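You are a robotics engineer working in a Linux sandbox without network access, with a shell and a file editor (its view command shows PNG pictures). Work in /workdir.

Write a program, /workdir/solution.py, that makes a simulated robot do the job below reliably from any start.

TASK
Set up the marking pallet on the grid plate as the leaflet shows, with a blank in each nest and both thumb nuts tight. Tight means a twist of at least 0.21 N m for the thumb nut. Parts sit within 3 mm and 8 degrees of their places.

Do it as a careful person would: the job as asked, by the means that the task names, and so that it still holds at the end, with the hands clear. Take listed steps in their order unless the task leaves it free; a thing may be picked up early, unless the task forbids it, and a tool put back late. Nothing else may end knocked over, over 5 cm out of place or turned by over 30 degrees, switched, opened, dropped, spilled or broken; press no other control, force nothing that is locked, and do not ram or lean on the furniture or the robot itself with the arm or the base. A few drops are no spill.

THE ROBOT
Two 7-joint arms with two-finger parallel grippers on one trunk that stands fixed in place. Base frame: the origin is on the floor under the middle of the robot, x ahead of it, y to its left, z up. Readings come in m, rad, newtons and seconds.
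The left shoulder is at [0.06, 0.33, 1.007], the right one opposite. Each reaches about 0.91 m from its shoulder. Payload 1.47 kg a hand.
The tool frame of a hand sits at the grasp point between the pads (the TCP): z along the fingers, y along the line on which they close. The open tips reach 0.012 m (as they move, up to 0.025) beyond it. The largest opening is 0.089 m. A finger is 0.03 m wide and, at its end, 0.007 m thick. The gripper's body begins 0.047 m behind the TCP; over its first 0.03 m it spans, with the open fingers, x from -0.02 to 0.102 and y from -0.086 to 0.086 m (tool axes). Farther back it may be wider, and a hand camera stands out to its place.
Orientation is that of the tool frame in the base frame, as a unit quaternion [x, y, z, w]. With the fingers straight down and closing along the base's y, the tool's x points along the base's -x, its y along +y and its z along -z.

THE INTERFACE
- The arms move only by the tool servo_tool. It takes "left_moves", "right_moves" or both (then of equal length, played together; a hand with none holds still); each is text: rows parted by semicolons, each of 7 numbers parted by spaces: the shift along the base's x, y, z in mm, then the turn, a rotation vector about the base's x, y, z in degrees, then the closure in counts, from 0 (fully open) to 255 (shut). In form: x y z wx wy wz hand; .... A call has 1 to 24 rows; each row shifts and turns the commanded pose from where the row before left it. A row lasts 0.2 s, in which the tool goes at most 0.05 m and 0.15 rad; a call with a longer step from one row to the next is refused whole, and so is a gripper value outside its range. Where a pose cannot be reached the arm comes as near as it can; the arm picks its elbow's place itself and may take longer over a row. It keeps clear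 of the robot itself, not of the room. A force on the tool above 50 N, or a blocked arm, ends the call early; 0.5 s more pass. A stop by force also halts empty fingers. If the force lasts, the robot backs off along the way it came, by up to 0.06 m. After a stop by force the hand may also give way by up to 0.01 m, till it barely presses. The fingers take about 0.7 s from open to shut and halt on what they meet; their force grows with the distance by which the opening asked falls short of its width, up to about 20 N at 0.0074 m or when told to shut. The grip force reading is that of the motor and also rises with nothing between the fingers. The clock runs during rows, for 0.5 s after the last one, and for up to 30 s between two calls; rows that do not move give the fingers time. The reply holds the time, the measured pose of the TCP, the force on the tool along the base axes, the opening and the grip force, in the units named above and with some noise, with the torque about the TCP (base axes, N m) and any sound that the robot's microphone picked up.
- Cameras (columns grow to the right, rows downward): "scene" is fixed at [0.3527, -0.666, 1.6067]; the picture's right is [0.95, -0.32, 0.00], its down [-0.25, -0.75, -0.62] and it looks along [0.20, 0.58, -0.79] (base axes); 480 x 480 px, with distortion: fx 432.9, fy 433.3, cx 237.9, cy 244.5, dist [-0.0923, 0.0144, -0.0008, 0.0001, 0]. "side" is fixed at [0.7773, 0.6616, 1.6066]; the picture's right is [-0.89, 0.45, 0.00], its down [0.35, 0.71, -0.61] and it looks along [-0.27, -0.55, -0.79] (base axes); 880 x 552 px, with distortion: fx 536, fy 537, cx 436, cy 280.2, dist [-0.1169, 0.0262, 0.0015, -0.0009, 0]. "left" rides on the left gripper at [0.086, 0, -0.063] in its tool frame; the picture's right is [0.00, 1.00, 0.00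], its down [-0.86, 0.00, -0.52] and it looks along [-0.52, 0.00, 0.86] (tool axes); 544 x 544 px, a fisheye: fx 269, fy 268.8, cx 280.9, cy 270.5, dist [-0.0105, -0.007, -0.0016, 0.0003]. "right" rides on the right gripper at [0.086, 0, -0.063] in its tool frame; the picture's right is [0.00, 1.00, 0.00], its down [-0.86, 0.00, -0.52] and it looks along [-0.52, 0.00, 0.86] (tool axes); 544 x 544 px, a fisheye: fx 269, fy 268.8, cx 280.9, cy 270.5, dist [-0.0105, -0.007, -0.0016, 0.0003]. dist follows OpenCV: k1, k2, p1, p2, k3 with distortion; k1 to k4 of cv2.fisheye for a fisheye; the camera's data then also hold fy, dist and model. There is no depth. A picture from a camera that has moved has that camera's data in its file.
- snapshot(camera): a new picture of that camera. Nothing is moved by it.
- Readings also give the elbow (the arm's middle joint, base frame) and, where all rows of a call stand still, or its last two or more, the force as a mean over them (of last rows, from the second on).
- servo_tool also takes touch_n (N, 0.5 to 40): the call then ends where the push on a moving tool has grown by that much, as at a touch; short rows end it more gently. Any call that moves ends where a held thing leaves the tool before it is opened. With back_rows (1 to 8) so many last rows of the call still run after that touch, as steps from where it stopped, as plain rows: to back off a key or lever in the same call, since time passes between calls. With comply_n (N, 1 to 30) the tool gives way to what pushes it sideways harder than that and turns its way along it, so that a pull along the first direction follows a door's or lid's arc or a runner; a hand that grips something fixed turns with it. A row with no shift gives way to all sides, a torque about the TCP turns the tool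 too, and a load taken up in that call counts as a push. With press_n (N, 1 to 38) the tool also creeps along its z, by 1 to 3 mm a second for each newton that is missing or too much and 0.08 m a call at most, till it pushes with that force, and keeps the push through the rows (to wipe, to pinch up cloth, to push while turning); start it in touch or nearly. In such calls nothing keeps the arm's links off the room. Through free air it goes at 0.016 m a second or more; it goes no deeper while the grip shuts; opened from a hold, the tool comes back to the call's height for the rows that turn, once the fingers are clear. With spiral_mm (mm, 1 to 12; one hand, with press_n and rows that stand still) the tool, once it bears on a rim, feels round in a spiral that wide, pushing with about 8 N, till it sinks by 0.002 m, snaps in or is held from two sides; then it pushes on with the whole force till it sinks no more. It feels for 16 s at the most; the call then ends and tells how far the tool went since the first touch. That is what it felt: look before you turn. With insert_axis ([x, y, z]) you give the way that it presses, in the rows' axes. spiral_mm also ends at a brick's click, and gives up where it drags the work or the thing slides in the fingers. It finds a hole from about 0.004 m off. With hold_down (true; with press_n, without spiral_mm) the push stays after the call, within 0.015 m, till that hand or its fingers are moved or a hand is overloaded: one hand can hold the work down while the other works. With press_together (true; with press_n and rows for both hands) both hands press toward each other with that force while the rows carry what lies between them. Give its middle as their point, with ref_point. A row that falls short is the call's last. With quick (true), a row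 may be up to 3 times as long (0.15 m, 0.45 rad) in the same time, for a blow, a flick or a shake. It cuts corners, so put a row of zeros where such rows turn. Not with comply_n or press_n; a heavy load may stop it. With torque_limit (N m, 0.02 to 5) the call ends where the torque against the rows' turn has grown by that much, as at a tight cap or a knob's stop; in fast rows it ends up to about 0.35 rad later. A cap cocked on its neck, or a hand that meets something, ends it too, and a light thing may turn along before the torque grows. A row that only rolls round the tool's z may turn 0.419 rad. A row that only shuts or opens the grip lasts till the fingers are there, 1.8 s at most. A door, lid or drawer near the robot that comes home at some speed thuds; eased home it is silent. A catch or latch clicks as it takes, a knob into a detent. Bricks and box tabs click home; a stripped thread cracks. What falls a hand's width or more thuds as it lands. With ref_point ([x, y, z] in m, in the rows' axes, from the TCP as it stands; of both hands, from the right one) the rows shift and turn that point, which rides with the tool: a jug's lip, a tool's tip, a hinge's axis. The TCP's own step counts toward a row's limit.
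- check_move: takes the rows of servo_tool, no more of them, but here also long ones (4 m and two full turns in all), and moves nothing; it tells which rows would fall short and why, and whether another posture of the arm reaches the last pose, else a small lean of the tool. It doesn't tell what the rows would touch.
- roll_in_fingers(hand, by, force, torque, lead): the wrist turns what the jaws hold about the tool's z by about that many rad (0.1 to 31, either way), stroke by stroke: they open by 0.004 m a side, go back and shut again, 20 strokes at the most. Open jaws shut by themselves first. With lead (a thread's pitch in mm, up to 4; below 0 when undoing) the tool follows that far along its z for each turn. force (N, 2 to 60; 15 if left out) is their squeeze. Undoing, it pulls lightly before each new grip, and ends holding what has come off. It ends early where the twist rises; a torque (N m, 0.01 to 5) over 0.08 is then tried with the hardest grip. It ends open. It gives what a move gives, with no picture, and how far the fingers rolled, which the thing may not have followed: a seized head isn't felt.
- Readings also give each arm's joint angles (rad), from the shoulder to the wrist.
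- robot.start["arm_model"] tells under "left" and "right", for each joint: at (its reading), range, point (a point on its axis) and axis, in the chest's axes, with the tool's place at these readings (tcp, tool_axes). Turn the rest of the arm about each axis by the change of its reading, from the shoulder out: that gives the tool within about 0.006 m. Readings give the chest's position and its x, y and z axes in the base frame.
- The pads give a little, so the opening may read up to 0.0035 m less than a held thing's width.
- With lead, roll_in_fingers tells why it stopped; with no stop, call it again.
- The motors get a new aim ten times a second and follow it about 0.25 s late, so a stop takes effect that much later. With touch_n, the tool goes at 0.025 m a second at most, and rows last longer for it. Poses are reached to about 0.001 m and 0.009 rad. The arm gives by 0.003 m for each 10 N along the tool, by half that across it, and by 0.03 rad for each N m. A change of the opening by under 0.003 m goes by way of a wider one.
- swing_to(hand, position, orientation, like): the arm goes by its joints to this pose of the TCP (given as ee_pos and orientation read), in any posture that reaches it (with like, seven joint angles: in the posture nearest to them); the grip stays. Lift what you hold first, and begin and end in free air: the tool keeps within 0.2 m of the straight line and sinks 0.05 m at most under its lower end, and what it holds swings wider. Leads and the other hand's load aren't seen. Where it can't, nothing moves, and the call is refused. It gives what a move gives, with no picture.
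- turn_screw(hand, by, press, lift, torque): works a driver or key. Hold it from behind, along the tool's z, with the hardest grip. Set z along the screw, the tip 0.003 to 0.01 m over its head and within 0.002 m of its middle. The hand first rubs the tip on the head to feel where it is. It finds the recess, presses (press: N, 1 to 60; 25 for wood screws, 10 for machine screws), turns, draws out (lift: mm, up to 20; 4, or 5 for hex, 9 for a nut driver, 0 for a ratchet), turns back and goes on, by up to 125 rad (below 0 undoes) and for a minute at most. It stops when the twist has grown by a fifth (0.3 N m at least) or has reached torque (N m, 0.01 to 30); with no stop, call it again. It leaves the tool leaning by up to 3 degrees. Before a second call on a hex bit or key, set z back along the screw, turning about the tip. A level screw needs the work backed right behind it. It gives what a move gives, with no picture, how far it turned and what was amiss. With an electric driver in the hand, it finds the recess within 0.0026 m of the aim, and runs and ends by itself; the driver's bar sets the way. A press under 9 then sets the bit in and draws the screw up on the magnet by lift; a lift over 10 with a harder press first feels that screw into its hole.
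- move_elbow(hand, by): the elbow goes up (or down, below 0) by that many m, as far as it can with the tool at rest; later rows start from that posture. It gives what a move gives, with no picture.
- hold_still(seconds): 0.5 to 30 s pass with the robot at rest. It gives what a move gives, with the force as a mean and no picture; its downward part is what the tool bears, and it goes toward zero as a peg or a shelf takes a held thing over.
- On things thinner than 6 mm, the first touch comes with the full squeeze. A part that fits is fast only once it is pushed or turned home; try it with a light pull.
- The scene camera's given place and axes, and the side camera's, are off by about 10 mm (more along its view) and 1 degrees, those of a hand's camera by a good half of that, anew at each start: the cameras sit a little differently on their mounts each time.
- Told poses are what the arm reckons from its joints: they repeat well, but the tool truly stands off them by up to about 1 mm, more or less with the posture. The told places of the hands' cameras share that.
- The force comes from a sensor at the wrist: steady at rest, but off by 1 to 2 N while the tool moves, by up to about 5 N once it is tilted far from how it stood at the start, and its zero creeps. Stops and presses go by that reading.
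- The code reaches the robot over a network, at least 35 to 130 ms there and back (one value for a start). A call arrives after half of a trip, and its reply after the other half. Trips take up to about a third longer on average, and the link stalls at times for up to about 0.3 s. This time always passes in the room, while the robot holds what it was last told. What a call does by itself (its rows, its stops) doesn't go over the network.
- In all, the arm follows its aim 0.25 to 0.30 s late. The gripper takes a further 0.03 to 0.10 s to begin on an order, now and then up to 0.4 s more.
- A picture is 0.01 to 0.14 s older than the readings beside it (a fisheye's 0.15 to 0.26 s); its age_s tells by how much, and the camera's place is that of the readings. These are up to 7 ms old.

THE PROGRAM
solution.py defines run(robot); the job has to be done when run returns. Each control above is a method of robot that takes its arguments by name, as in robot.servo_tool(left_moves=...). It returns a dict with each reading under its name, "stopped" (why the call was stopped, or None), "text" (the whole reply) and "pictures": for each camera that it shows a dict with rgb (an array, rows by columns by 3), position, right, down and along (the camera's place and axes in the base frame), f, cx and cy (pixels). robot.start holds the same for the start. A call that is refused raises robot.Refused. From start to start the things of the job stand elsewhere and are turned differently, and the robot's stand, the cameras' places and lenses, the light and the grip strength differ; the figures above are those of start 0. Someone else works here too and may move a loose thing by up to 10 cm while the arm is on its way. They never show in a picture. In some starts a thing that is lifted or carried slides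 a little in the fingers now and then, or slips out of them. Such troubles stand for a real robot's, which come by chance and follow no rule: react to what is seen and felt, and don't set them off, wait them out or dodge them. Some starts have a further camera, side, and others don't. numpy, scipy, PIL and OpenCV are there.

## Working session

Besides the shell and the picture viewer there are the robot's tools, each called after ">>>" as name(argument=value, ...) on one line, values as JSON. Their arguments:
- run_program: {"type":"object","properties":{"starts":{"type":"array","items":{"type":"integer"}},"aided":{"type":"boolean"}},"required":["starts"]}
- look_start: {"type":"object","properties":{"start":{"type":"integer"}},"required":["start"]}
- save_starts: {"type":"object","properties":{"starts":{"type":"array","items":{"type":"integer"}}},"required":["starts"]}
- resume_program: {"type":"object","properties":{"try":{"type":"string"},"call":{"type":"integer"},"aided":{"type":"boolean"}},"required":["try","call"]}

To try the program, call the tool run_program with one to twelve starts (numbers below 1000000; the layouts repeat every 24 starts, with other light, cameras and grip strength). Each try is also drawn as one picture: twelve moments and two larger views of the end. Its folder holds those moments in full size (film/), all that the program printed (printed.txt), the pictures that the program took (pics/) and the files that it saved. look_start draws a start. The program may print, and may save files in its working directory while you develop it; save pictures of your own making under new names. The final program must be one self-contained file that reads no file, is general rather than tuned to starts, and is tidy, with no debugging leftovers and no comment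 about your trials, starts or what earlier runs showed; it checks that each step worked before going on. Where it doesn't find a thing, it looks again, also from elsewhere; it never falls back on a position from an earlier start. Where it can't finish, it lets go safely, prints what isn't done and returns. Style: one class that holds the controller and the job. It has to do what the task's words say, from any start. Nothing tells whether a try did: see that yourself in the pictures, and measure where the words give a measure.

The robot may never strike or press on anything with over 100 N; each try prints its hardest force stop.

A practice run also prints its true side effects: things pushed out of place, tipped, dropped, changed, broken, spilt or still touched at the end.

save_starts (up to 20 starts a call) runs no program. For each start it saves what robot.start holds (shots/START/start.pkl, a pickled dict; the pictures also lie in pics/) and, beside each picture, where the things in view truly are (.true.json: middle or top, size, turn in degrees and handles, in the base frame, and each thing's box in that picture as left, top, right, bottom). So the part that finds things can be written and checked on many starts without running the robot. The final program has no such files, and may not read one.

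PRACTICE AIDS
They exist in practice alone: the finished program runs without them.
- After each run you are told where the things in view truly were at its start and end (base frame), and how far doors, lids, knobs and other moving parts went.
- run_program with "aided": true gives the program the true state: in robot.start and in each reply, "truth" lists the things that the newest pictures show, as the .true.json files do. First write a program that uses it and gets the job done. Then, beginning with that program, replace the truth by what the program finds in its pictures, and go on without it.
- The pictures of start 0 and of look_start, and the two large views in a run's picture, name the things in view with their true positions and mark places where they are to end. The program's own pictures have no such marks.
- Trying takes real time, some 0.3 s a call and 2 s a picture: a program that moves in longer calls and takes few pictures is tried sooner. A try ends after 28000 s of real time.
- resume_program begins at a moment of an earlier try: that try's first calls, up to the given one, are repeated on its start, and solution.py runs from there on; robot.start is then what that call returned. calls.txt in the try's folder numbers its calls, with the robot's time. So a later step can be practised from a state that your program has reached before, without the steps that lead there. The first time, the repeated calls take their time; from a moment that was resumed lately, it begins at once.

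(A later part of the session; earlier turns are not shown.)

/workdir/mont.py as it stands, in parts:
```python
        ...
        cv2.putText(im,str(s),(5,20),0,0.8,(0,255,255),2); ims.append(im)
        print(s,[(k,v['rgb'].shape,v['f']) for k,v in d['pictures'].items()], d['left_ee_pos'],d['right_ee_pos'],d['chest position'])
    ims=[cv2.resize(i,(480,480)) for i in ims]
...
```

View /workdir/v/scene0.png

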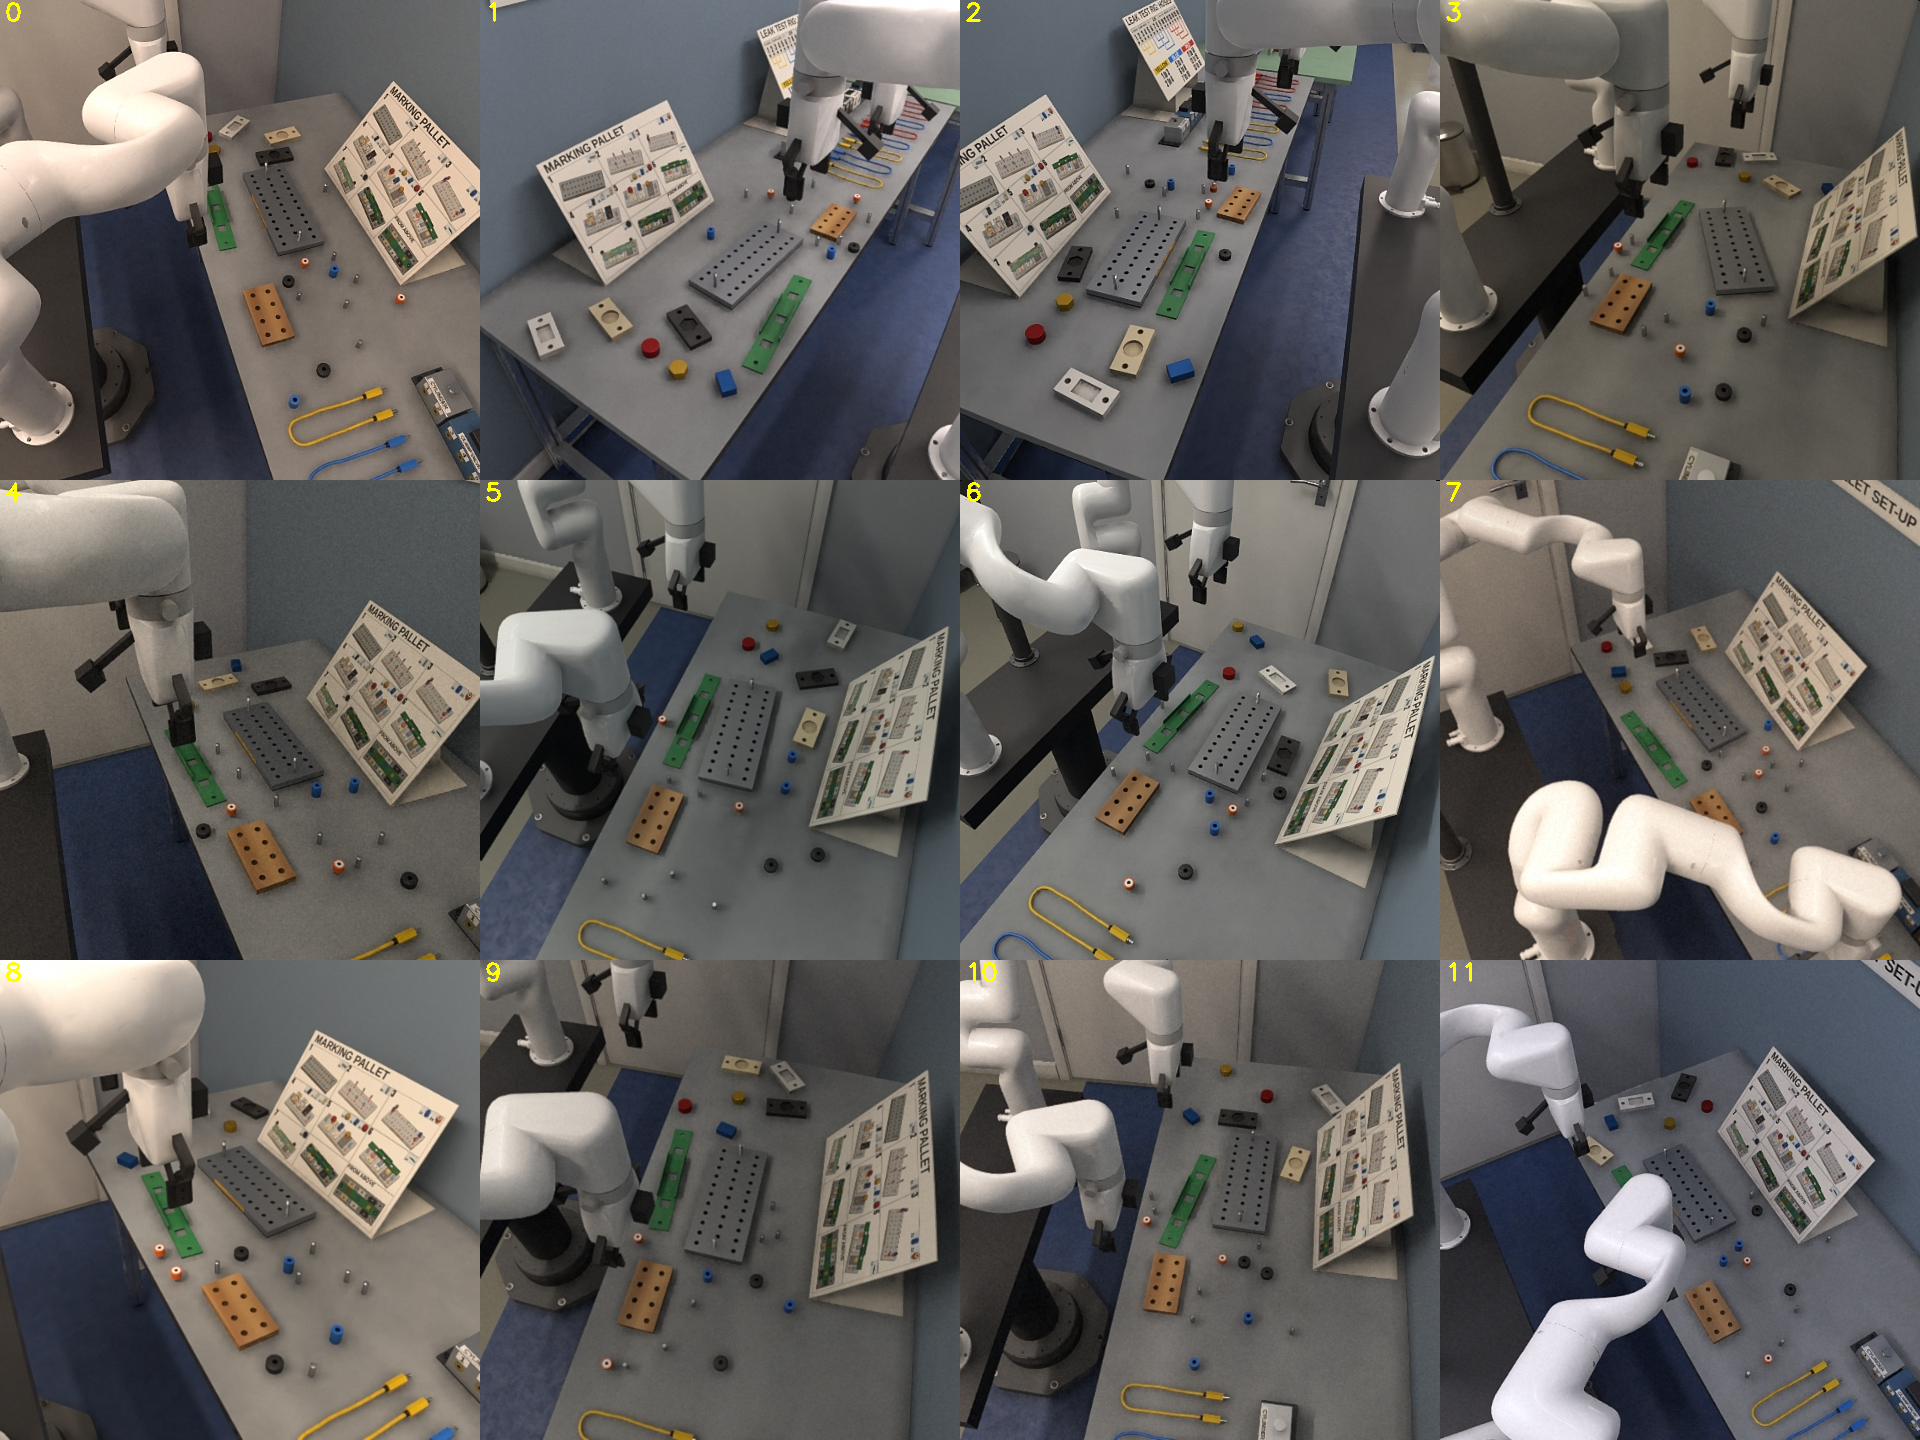

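View /workdir/v/scene1.png

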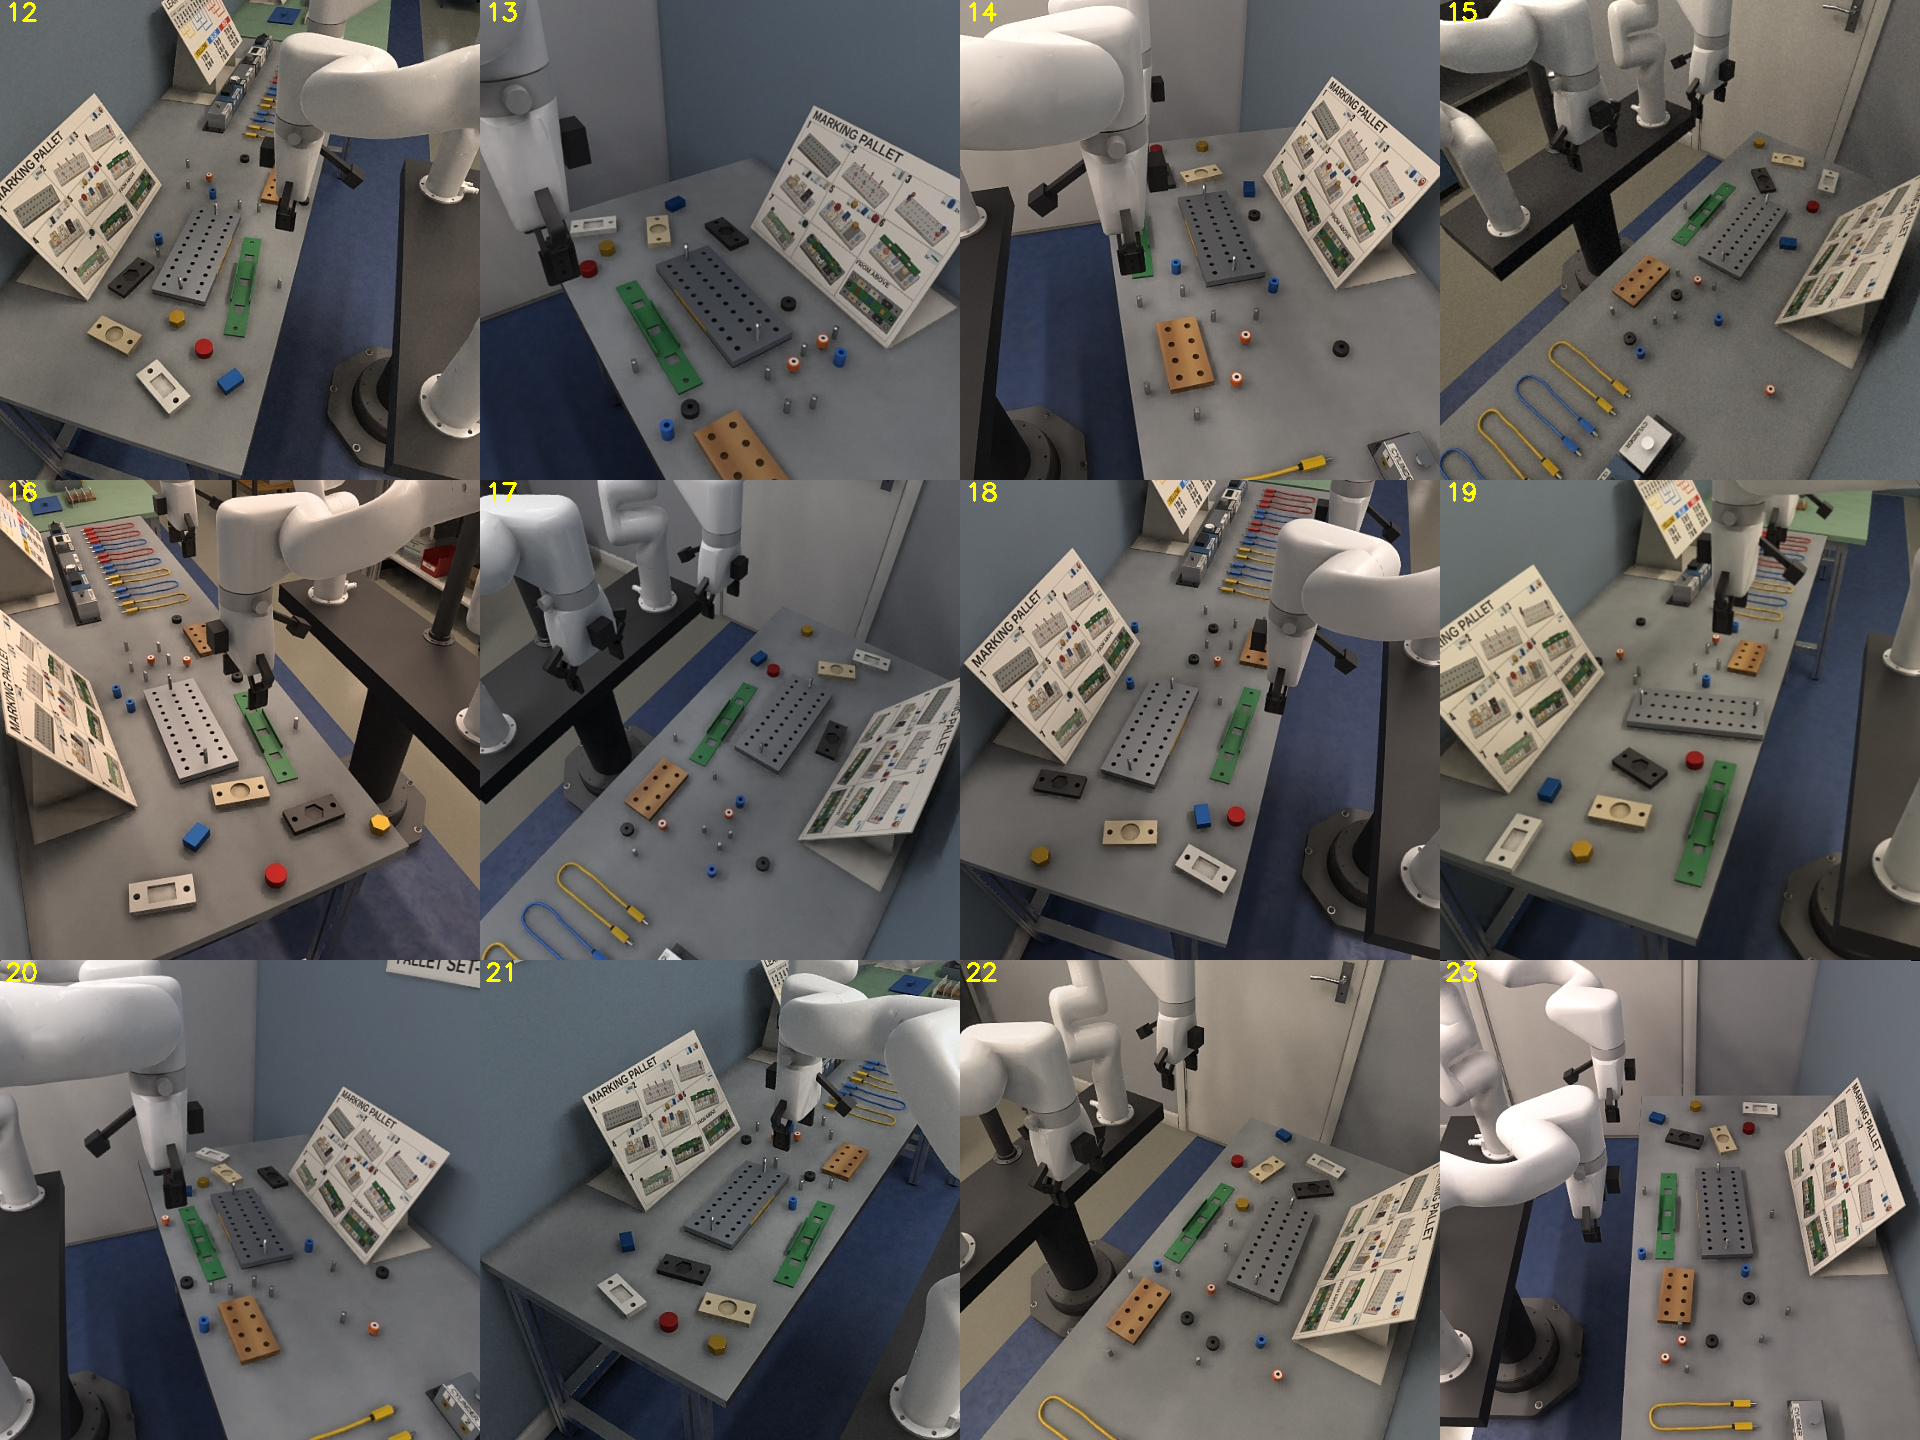

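```bash
cd /workdir; cat > geo.py <<'E'
import pickle,cv2,numpy as np,json,glob
def L(s): return pickle.load(open(f'/workdir/shots/{s}/start.pkl','rb'))
def loadpic(path):
    p=json.load(open(path.replace('.png','.json')))
    for k in ('position','right','down','along','dist'): p[k]=np.array(p[k],float)
    p['rgb']=cv2.imread(path)[:,:,::-1].copy(); return p
def K(p): return np.array([[p['f'],0,p['cx']],[0,p['fy'],p['cy']],[0,0,1.]])
def Rm(p): return np.array([p['right'],p['down'],p['along']],float)
def ray(p,uv):
    uv=np.array(uv,float).reshape(-1,1,2)
    if p['model']=='fisheye': n=cv2.fisheye.undistortPoints(uv,K(p),np.array(p['dist'],float))
    else: n=cv2.undistortPoints(uv,K(p),np.array(p['dist'],float))
    n=n.reshape(-1,2); d=np.c_[n,np.ones(len(n))]@Rm(p)
    return d/np.linalg.norm(d,axis=1,keepdims=True)
def proj(p,P):
    P=np.array(P,float); sh=P.shape[:-1]
    q=(P.reshape(-1,3)-p['position'])@Rm(p).T
    k=p['dist']
    if p['model']=='fisheye':
        r=np.hypot(q[:,0],q[:,1])+1e-12; t=np.arctan2(r,q[:,2]); t2=t*t
        td=t*(1+t2*(k[0]+t2*(k[1]+t2*(k[2]+t2*k[3]))))
        x=q[:,0]/r*td; y=q[:,1]/r*td
    else:
        a=q[:,0]/q[:,2]; b=q[:,1]/q[:,2]; r2=a*a+b*b; g=1+r2*(k[0]+r2*(k[1]+r2*k[4]))
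        x=a*g+2*k[2]*a*b+k[3]*(r2+2*a*a); y=b*g+k[2]*(r2+2*b*b)+2*k[3]*a*b
    return np.stack([p['f']*x+p['cx'],p['fy']*y+p['cy']],-1).reshape(sh+(2,))
def onz(p,uv,z):
    d=ray(p,uv); return p['position']+d*((z-p['position'][2])/d[:,2:3])
def tri(obs):
    A=np.zeros((3,3));b=np.zeros(3)
    for p,uv in obs:
        d=ray(p,uv)[0]; M=np.eye(3)-np.outer(d,d); A+=M; b+=M@p['position']
    return np.linalg.solve(A,b)
def warp(p,o,ex,ey,w,h,res):
    u,v=np.meshgrid(np.arange(w),np.arange(h))
    P=np.array(o)+u[...,None]*res*np.array(ex)+v[...,None]*res*np.array(ey)
    m=proj(p,P).astype(np.float32)
    return cv2.remap(p['rgb'],m[...,0],m[...,1],cv2.INTER_CUBIC)
def save(path,rgb): cv2.imwrite(path,np.ascontiguousarray(rgb[:,:,::-1]))
def truth(s):
    T={}
    for f in glob.glob(f'/workdir/shots/{s}/pics/*.true.json'):
        for t in json.load(open(f))['things']: T[(t['name'],tuple(t['centre']))]=t
    return list(T.values())
E
python3 - <<'E'
from geo import *
d=L(0);P=d['pictures']
print(tri([(P['scene'],(393,82)),(P['side'],(96,395))]))
print(tri([(P['scene'],(325,163)),(P['side'],(255,396))]))
print(onz(P['scene'],[(325,163),(400,283)],0.745))
print(onz(P['side'],[(255,396)],0.745))
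ims=[]
for s in (1,13,21):
    p=L(s)['pictures']['scene']['rgb']
    ims.append(p)
save('v/a.png',np.hstack([cv2.resize(ims[0][90:290,50:250],None,fx=4,fy=4,interpolation=cv2.INTER_CUBIC),cv2.resize(ims[1][100:350,260:480],(704,800),interpolation=cv2.INTER_CUBIC)]))
E
```

```text
[1.06388253 0.18478215 0.97875227]
[0.88727092 0.15912135 0.76806308]
[[ 0.91427069  0.18156943  0.745     ]
 [ 0.89886635 -0.26270248  0.745     ]]
[[0.87972874 0.15066925 0.745     ]]
```

View /workdir/v/a.png

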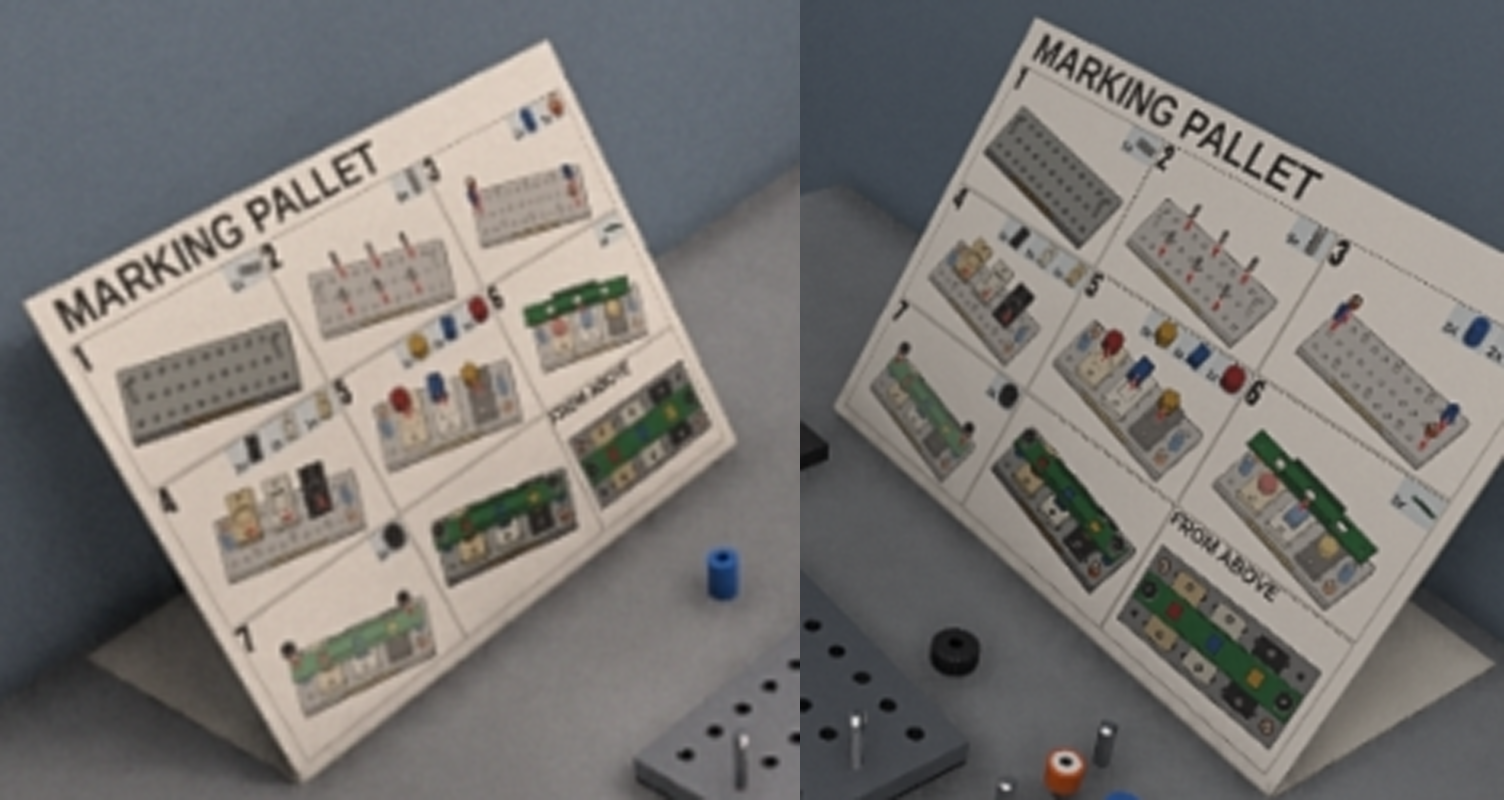

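```bash
cd /workdir; python3 - <<'E'
from geo import *
for s in (3,19,6):
    P=L(s)['pictures']
    save(f'v/s{s}.png',np.hstack([cv2.copyMakeBorder(P['scene']['rgb'],0,72,0,0,0),P['side']['rgb']]))
save('v/a.png',np.vstack([cv2.imread(f'v/s{s}.png')[:,:,::-1] for s in (3,19,6)]))
E
```

```text
(no output)
```

View /workdir/v/a.png

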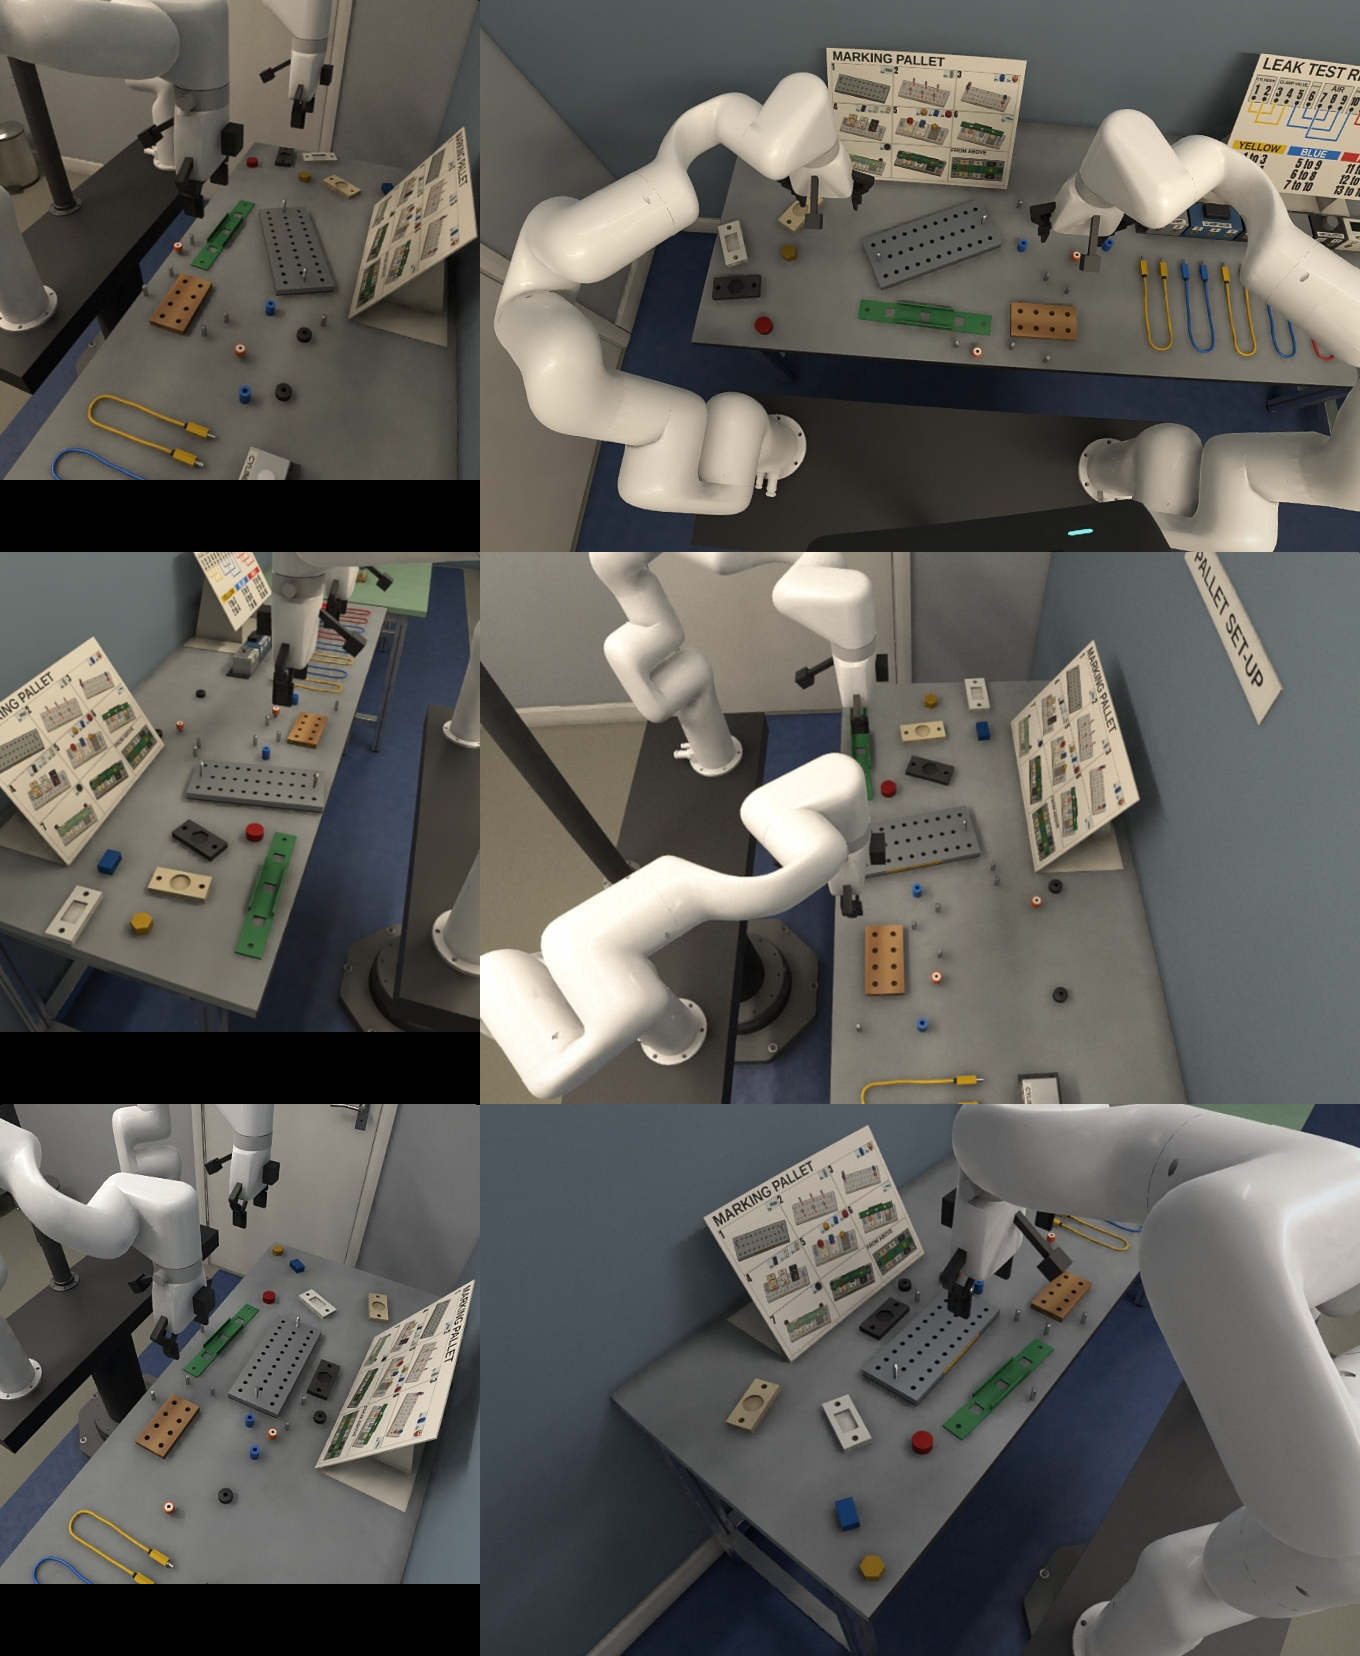

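```bash
cd /workdir; python3 - <<'E'
from geo import *
P=L(3)['pictures']
print('BR',tri([(P['scene'],(349,316)),(P['side'],(1007-480,189))]))
print('TR',tri([(P['scene'],(495,245)),(P['side'],(1027-480,60))]))
print('TL',tri([(P['scene'],(465,127)),(P['side'],(827-480,48))]))
E
cat > base.py <<'E'
import os, time, pickle, math
import numpy as np, cv2
from scipy.spatial.transform import Rotation as Rot
DOWN=np.array([[-1.,0,0],[0,1,0],[0,0,-1]])
def down(yaw=0,pitch=0):
    return Rot.from_euler('z',yaw,degrees=True).as_matrix()@Rot.from_euler('y',-pitch,degrees=True).as_matrix()@DOWN
class B:
    def __init__(s,robot):
        s.r=robot; s.last=robot.start
        s.p={h:np.array(s.last[h+'_ee_pos']) for h in('left','right')}
        s.R={h:Rot.from_quat(s.last[h+'_orientation']).as_matrix() for h in('left','right')}
        s.g={'left':0,'right':0}
    def go(s,h,p,R=None,g=None,step=0.04,still=0,**kw):
        p=np.array(p,float); R=s.R[h] if R is None else R
        if g is not None: s.g[h]=g
        d=p-s.p[h]; w=Rot.from_matrix(R@s.R[h].T).as_rotvec()
        n=max(1,int(np.ceil(max(np.linalg.norm(d)/step,np.linalg.norm(w)/0.14))))
        rows=[list(d/n*1000)+list(np.degrees(w/n))+[s.g[h]]]*n+[[0]*6+[s.g[h]]]*still
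        for i in range(0,len(rows),24):
            t='; '.join(' '.join(f'{x:.3f}' for x in r[:6])+f' {int(r[6])}' for r in rows[i:i+24])
            s.last=s.r.servo_tool(**{h+'_moves':t},**kw)
        s.p[h]=p; s.R[h]=R
        return s.last
    def show(s,h):
        l=s.last; print(l['time_s'],h,l[h+'_ee_pos'],l[h+'_orientation'],l[h+'_wrist_force'],l[h+'_opening'],l['stopped'],list(l['pictures']))
E
cat base.py > solution.py; cat >> solution.py <<'E'
def run(robot):
    print(os.getcwd(), os.listdir('.'))
    b=B(robot)
    print(robot.start.get('truth'))
    b.go('right',[0.42,-0.45,1.05]); print(b.last['text']); print(b.last.keys())
    n=np.array([-0.786,0,0.618]); up=np.array([0.618,0,0.786])
    c0=np.array([0.715,0.06,0.755])
    R=down(0,21)
    for v in (0.21,0.13,0.045):
        for u in (0.135,0,-0.135):
            c=c0+up*v+np.array([0,u,0])+n*0.165
            p=c-R@np.array([0.086,0,-0.063])
            b.go('left',p,R,still=2); b.show('left')
            robot.snapshot(camera='left')
    b.go('left',[0.5,0.2,1.0],down())
E
```

```text
BR [ 0.69647085 -0.10879475  0.75430397]
TR [ 0.87803453 -0.11252511  0.99373463]
TL [0.85476453 0.31111036 1.01055119]
```

```bash
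cd /workdir; sed -i 's/n=np.array(\[-0.786,0,0.618\]); up=np.array(\[0.618,0,0.786\])/n=np.array([-0.82,0,0.57]); up=np.array([0.57,0,0.82])/; s/c0=np.array(\[0.715,0.06,0.755\])/c0=np.array([0.69,0.10,0.755])/; s/down(0,21)/down(0,24)/; s/(0.21,0.13,0.045)/(0.22,0.14,0.065)/; s/n\*0.165/n*0.155/' solution.py; tail -16 solution.py
```

```text
        l=s.last; print(l['time_s'],h,l[h+'_ee_pos'],l[h+'_orientation'],l[h+'_wrist_force'],l[h+'_opening'],l['stopped'],list(l['pictures']))
def run(robot):
    print(os.getcwd(), os.listdir('.'))
    b=B(robot)
    print(robot.start.get('truth'))
    b.go('right',[0.42,-0.45,1.05]); print(b.last['text']); print(b.last.keys())
    n=np.array([-0.82,0,0.57]); up=np.array([0.57,0,0.82])
    c0=np.array([0.69,0.10,0.755])
    R=down(0,24)
    for v in (0.22,0.14,0.065):
        for u in (0.135,0,-0.135):
            c=c0+up*v+np.array([0,u,0])+n*0.155
            p=c-R@np.array([0.086,0,-0.063])
            b.go('left',p,R,still=2); b.show('left')
            robot.snapshot(camera='left')
    b.go('left',[0.5,0.2,1.0],down())
```

>>> run_program(starts=[3], aided=true)

```text
start 3: the program ran to its end; ended at 24 s after 20 calls; force stops 0; side effects: none; picture: runs/003_start3/film.png
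truly, at the start (base frame, m): grid plate middle [0.524, 0.05, 0.771], turned 116.0 degrees; locating pin middle [0.459, -0.208, 0.755], turned 26.0 degrees; locating pin middle [0.297, -0.132, 0.755], turned 36.0 degrees; locating pin middle [0.274, -0.204, 0.755], turned -158.0 degrees; locating pin middle [0.641, -0.149, 0.755], turned 10.0 degrees; locating pin middle [0.432, -0.254, 0.755], turned -134.0 degrees; locating pin middle [0.293, -0.017, 0.755], turned -54.0 degrees; camera target middle [0.513, -0.275, 0.753], turned -26.0 degrees; camera target middle [0.278, -0.059, 0.753], turned -49.0 degrees; round nest middle [0.588, 0.359, 0.747], turned 58.0 degrees; cylinder cap middle [0.304, 0.393, 0.75], turned -68.0 degrees; oblong nest middle [0.493, 0.502, 0.747], turned 113.0 degrees; spool cover middle [0.719, 0.389, 0.75], turned -156.0 degrees; hexagon nest middle [0.387, 0.471, 0.747], turned 9.0 degrees; gland blank middle [0.477, 0.368, 0.75], turned 152.0 degrees; marking mask middle [0.351, 0.053, 0.749], turned -93.0 degrees
truly, at the end (base frame, m): grid plate middle [0.524, 0.05, 0.771], turned 116.0 degrees; locating pin middle [0.459, -0.208, 0.755], turned 26.0 degrees; locating pin middle [0.297, -0.132, 0.755], turned 36.0 degrees; locating pin middle [0.274, -0.204, 0.755], turned -158.0 degrees; locating pin middle [0.641, -0.149, 0.755], turned 10.0 degrees; locating pin middle [0.432, -0.254, 0.755], turned -134.0 degrees; locating pin middle [0.293, -0.017, 0.755], turned -54.0 degrees; camera target middle [0.513, -0.275, 0.753], turned -26.0 degrees; camera target middle [0.278, -0.059, 0.753], turned -49.0 degrees; round nest middle [0.588, 0.359, 0.747], turned 58.0 degrees; cylinder cap middle [0.304, 0.393, 0.75],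 turned -68.0 degrees; oblong nest middle [0.493, 0.502, 0.747], turned 113.0 degrees; spool cover middle [0.719, 0.389, 0.75], turned -156.0 degrees; hexagon nest middle [0.387, 0.471, 0.747], turned 9.0 degrees; gland blank middle [0.477, 0.368, 0.75], turned 152.0 degrees; marking mask middle [0.351, 0.053, 0.749], turned -93.0 degrees
471, 0.747], 'size': [0.05, 0.104, 0.014], 'yaw': 9.0, 'tilt': 0, 'foot_top_z': [0.74, 0.754]}, {'name': 'gland blank', 'centre': [0.477, 0.368, 0.75], 'size': [0.032, 0.037, 0.02], 'yaw': 152.0, 'tilt': 0, 'foot_top_z': [0.74, 0.76]}, {'name': 'marking mask', 'centre': [0.351, 0.053, 0.749], 'size': [0.284, 0.044, 0.018], 'yaw': -93.0, 'tilt': 0, 'foot_top_z': [0.74, 0.758]}]
time_s: 2.0
left_ee_pos: [0.4777, 0.2388, 0.9943]
left_orientation: [0.001, 1.0, -0.001, 0.002]
left_wrist_force: [-0.2, 0.4, 0.2]
left_wrist_torque: [-0.06, -0.04, 0.01]
left_opening: 0.0889
left_grip_force: 0.1
left_joint angles: [1.581, -0.506, -1.168, 2.11, -0.483, 1.276, -2.529]
left_elbow: [0.1098, 0.4529, 1.2731]
right_ee_pos: [0.4193, -0.4499, 1.05]
right_orientation: [-0.001, 1.0, 0.002, 0.001]
right_wrist_force: [-0.3, 0.3, 0.1]
right_wrist_torque: [-0.01, -0.03, 0.01]
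right_opening: 0.0889
right_grip_force: 0.2
right_joint angles: [1.094, -0.845, -0.97, 2.094, -0.663, 1.602, -2.847]
right_elbow: [0.0068, -0.527, 1.224]
right joints allow a turn about the tool's z of: [6.283, -0.698]
chest position: [-0.0001, 0.0002, 1.007]
chest axes: [[1.0, 0.0, 0.0001], [0.0, 1.0, -0.0002], [-0.0001, 0.0002, 1.0]]
dict_keys(['stopped', 'text', 'time_s', 'left_ee_pos', 'left_orientation', 'left_wrist_force', 'left_wrist_torque', 'left_opening', 'left_grip_force', 'left_joint angles', 'left_elbow', 'right_ee_pos', 'right_orientation', 'right_wrist_force', 'right_wrist_torque', 'right_opening', 'right_grip_force', 'right_joint angles', 'right_elbow', "right joints allow a turn about the tool's z of", 'chest position', 'chest axes', 'truth', 'pictures'])
4.7 left [0.7917, 0.2355, 1.001] [0.0, 0.978, -0.001, 0.208] [-0.3, 0.7, 0.4] 0.0889 None []
6.8 left [0.7921, 0.0996, 1.0011] [-0.001, 0.978, -0.001, 0.208] [0.0, 0.4, 0.4] 0.0889 None []
7.9 left [0.7911, 0.0921, 1.0011] [0.0, 0.978, -0.002, 0.208] [0.2, 0.6, 0.9] 0.0889 None []
10.7 left [0.7453, 0.3631, 0.9355] [0.0, 0.978, -0.002, 0.209] [-0.1, 0.5, 0.6] 0.0889 None []
12.6 left [0.7461, 0.2284, 0.9354] [0.0, 0.978, -0.002, 0.209] [0.2, 0.4, 0.5] 0.0889 None []
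14.6 left [0.7456, 0.0928, 0.9356] [0.0, 0.978, -0.002, 0.208] [0.2, 0.5, 0.4] 0.0889 None []
17.4 left [0.7035, 0.3634, 0.874] [-0.001, 0.978, -0.002, 0.209] [0.1, 0.4, 0.5] 0.0889 None []
19.3 left [0.7032, 0.2282, 0.8743] [-0.001, 0.978, -0.002, 0.209] [0.0, 0.4, 0.2] 0.0889 None []
21.3 left [0.7032, 0.0924, 0.8742] [0.0, 0.978, -0.002, 0.208] [-0.1, 0.6, 0.4] 0.0889 None []
```

```bash
cd /workdir; ls runs/003_start3 runs/003_start3/pics; cat runs/003_start3/calls.txt | cut -c1-300; head -c 600 runs/003_start3/printed.txt; python3 - <<'E'
from geo import *
fs=sorted(glob.glob('runs/003_start3/pics/*left.png'))
print(fs)
ims=[cv2.imread(f)[::-1,::-1,::-1] for f in fs[-9:]]
save('v/a.png',np.vstack([np.hstack(ims[i*3:i*3+3]) for i in range(3)]))
E
```

```text
runs/003_start3:
calls.txt
film
film.png
pics
printed.txt
solution.py

runs/003_start3/pics:
000_left.json
000_left.png
000_right.json
000_right.png
000_scene.json
000_scene.png
000_side.json
000_side.png
003_left.json
003_left.png
006_left.json
006_left.png
008_left.json
008_left.png
010_left.json
010_left.png
013_left.json
013_left.png
015_left.json
015_left.png
017_left.json
017_left.png
020_left.json
020_left.png
022_left.json
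022_left.png
1 2.0 s servo_tool
2 4.7 s servo_tool
3 4.8 s snapshot
4 6.8 s servo_tool
5 6.9 s snapshot
6 7.9 s servo_tool
7 8.0 s snapshot
8 10.7 s servo_tool
9 10.8 s snapshot
10 12.6 s servo_tool
11 12.8 s snapshot
12 14.6 s servo_tool
13 14.7 s snapshot
14 17.4 s servo_tool
15 17.5 s snapshot
16 19.3 s servo_tool
17 19.4 s snapshot
18 21.3 s servo_tool
19 21.4 s snapshot
20 23.9 s servo_tool
/workdir/runs/003_start3 ['.link', 'solution.py', 'printed.txt', 'pics']
[{'name': 'grid plate', 'centre': [0.524, 0.05, 0.771], 'size': [0.29, 0.124, 0.061], 'yaw': 116.0, 'tilt': 0, 'foot_top_z': [0.74, 0.801]}, {'name': 'locating pin', 'centre': [0.459, -0.208, 0.755], 'size': [0.01, 0.01, 0.03], 'yaw': 26.0, 'tilt': 0, 'foot_top_z': [0.74, 0.77]}, {'name': 'locating pin', 'centre': [0.297, -0.132, 0.755], 'size': [0.01, 0.01, 0.03], 'yaw': 36.0, 'tilt': 0, 'foot_top_z': [0.74, 0.77]}, {'name': 'locating pin', 'centre': [0.274, -0.204, 0.755], 'size': [0.01, 0.01, 0.03], 'yaw': -158.0, 'til['runs/003_start3/pics/000_left.png', 'runs/003_start3/pics/003_left.png', 'runs/003_start3/pics/006_left.png', 'runs/003_start3/pics/008_left.png', 'runs/003_start3/pics/010_left.png', 'runs/003_start3/pics/013_left.png', 'runs/003_start3/pics/015_left.png', 'runs/003_start3/pics/017_left.png', 'runs/003_start3/pics/020_left.png', 'runs/003_start3/pics/022_left.png']
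```

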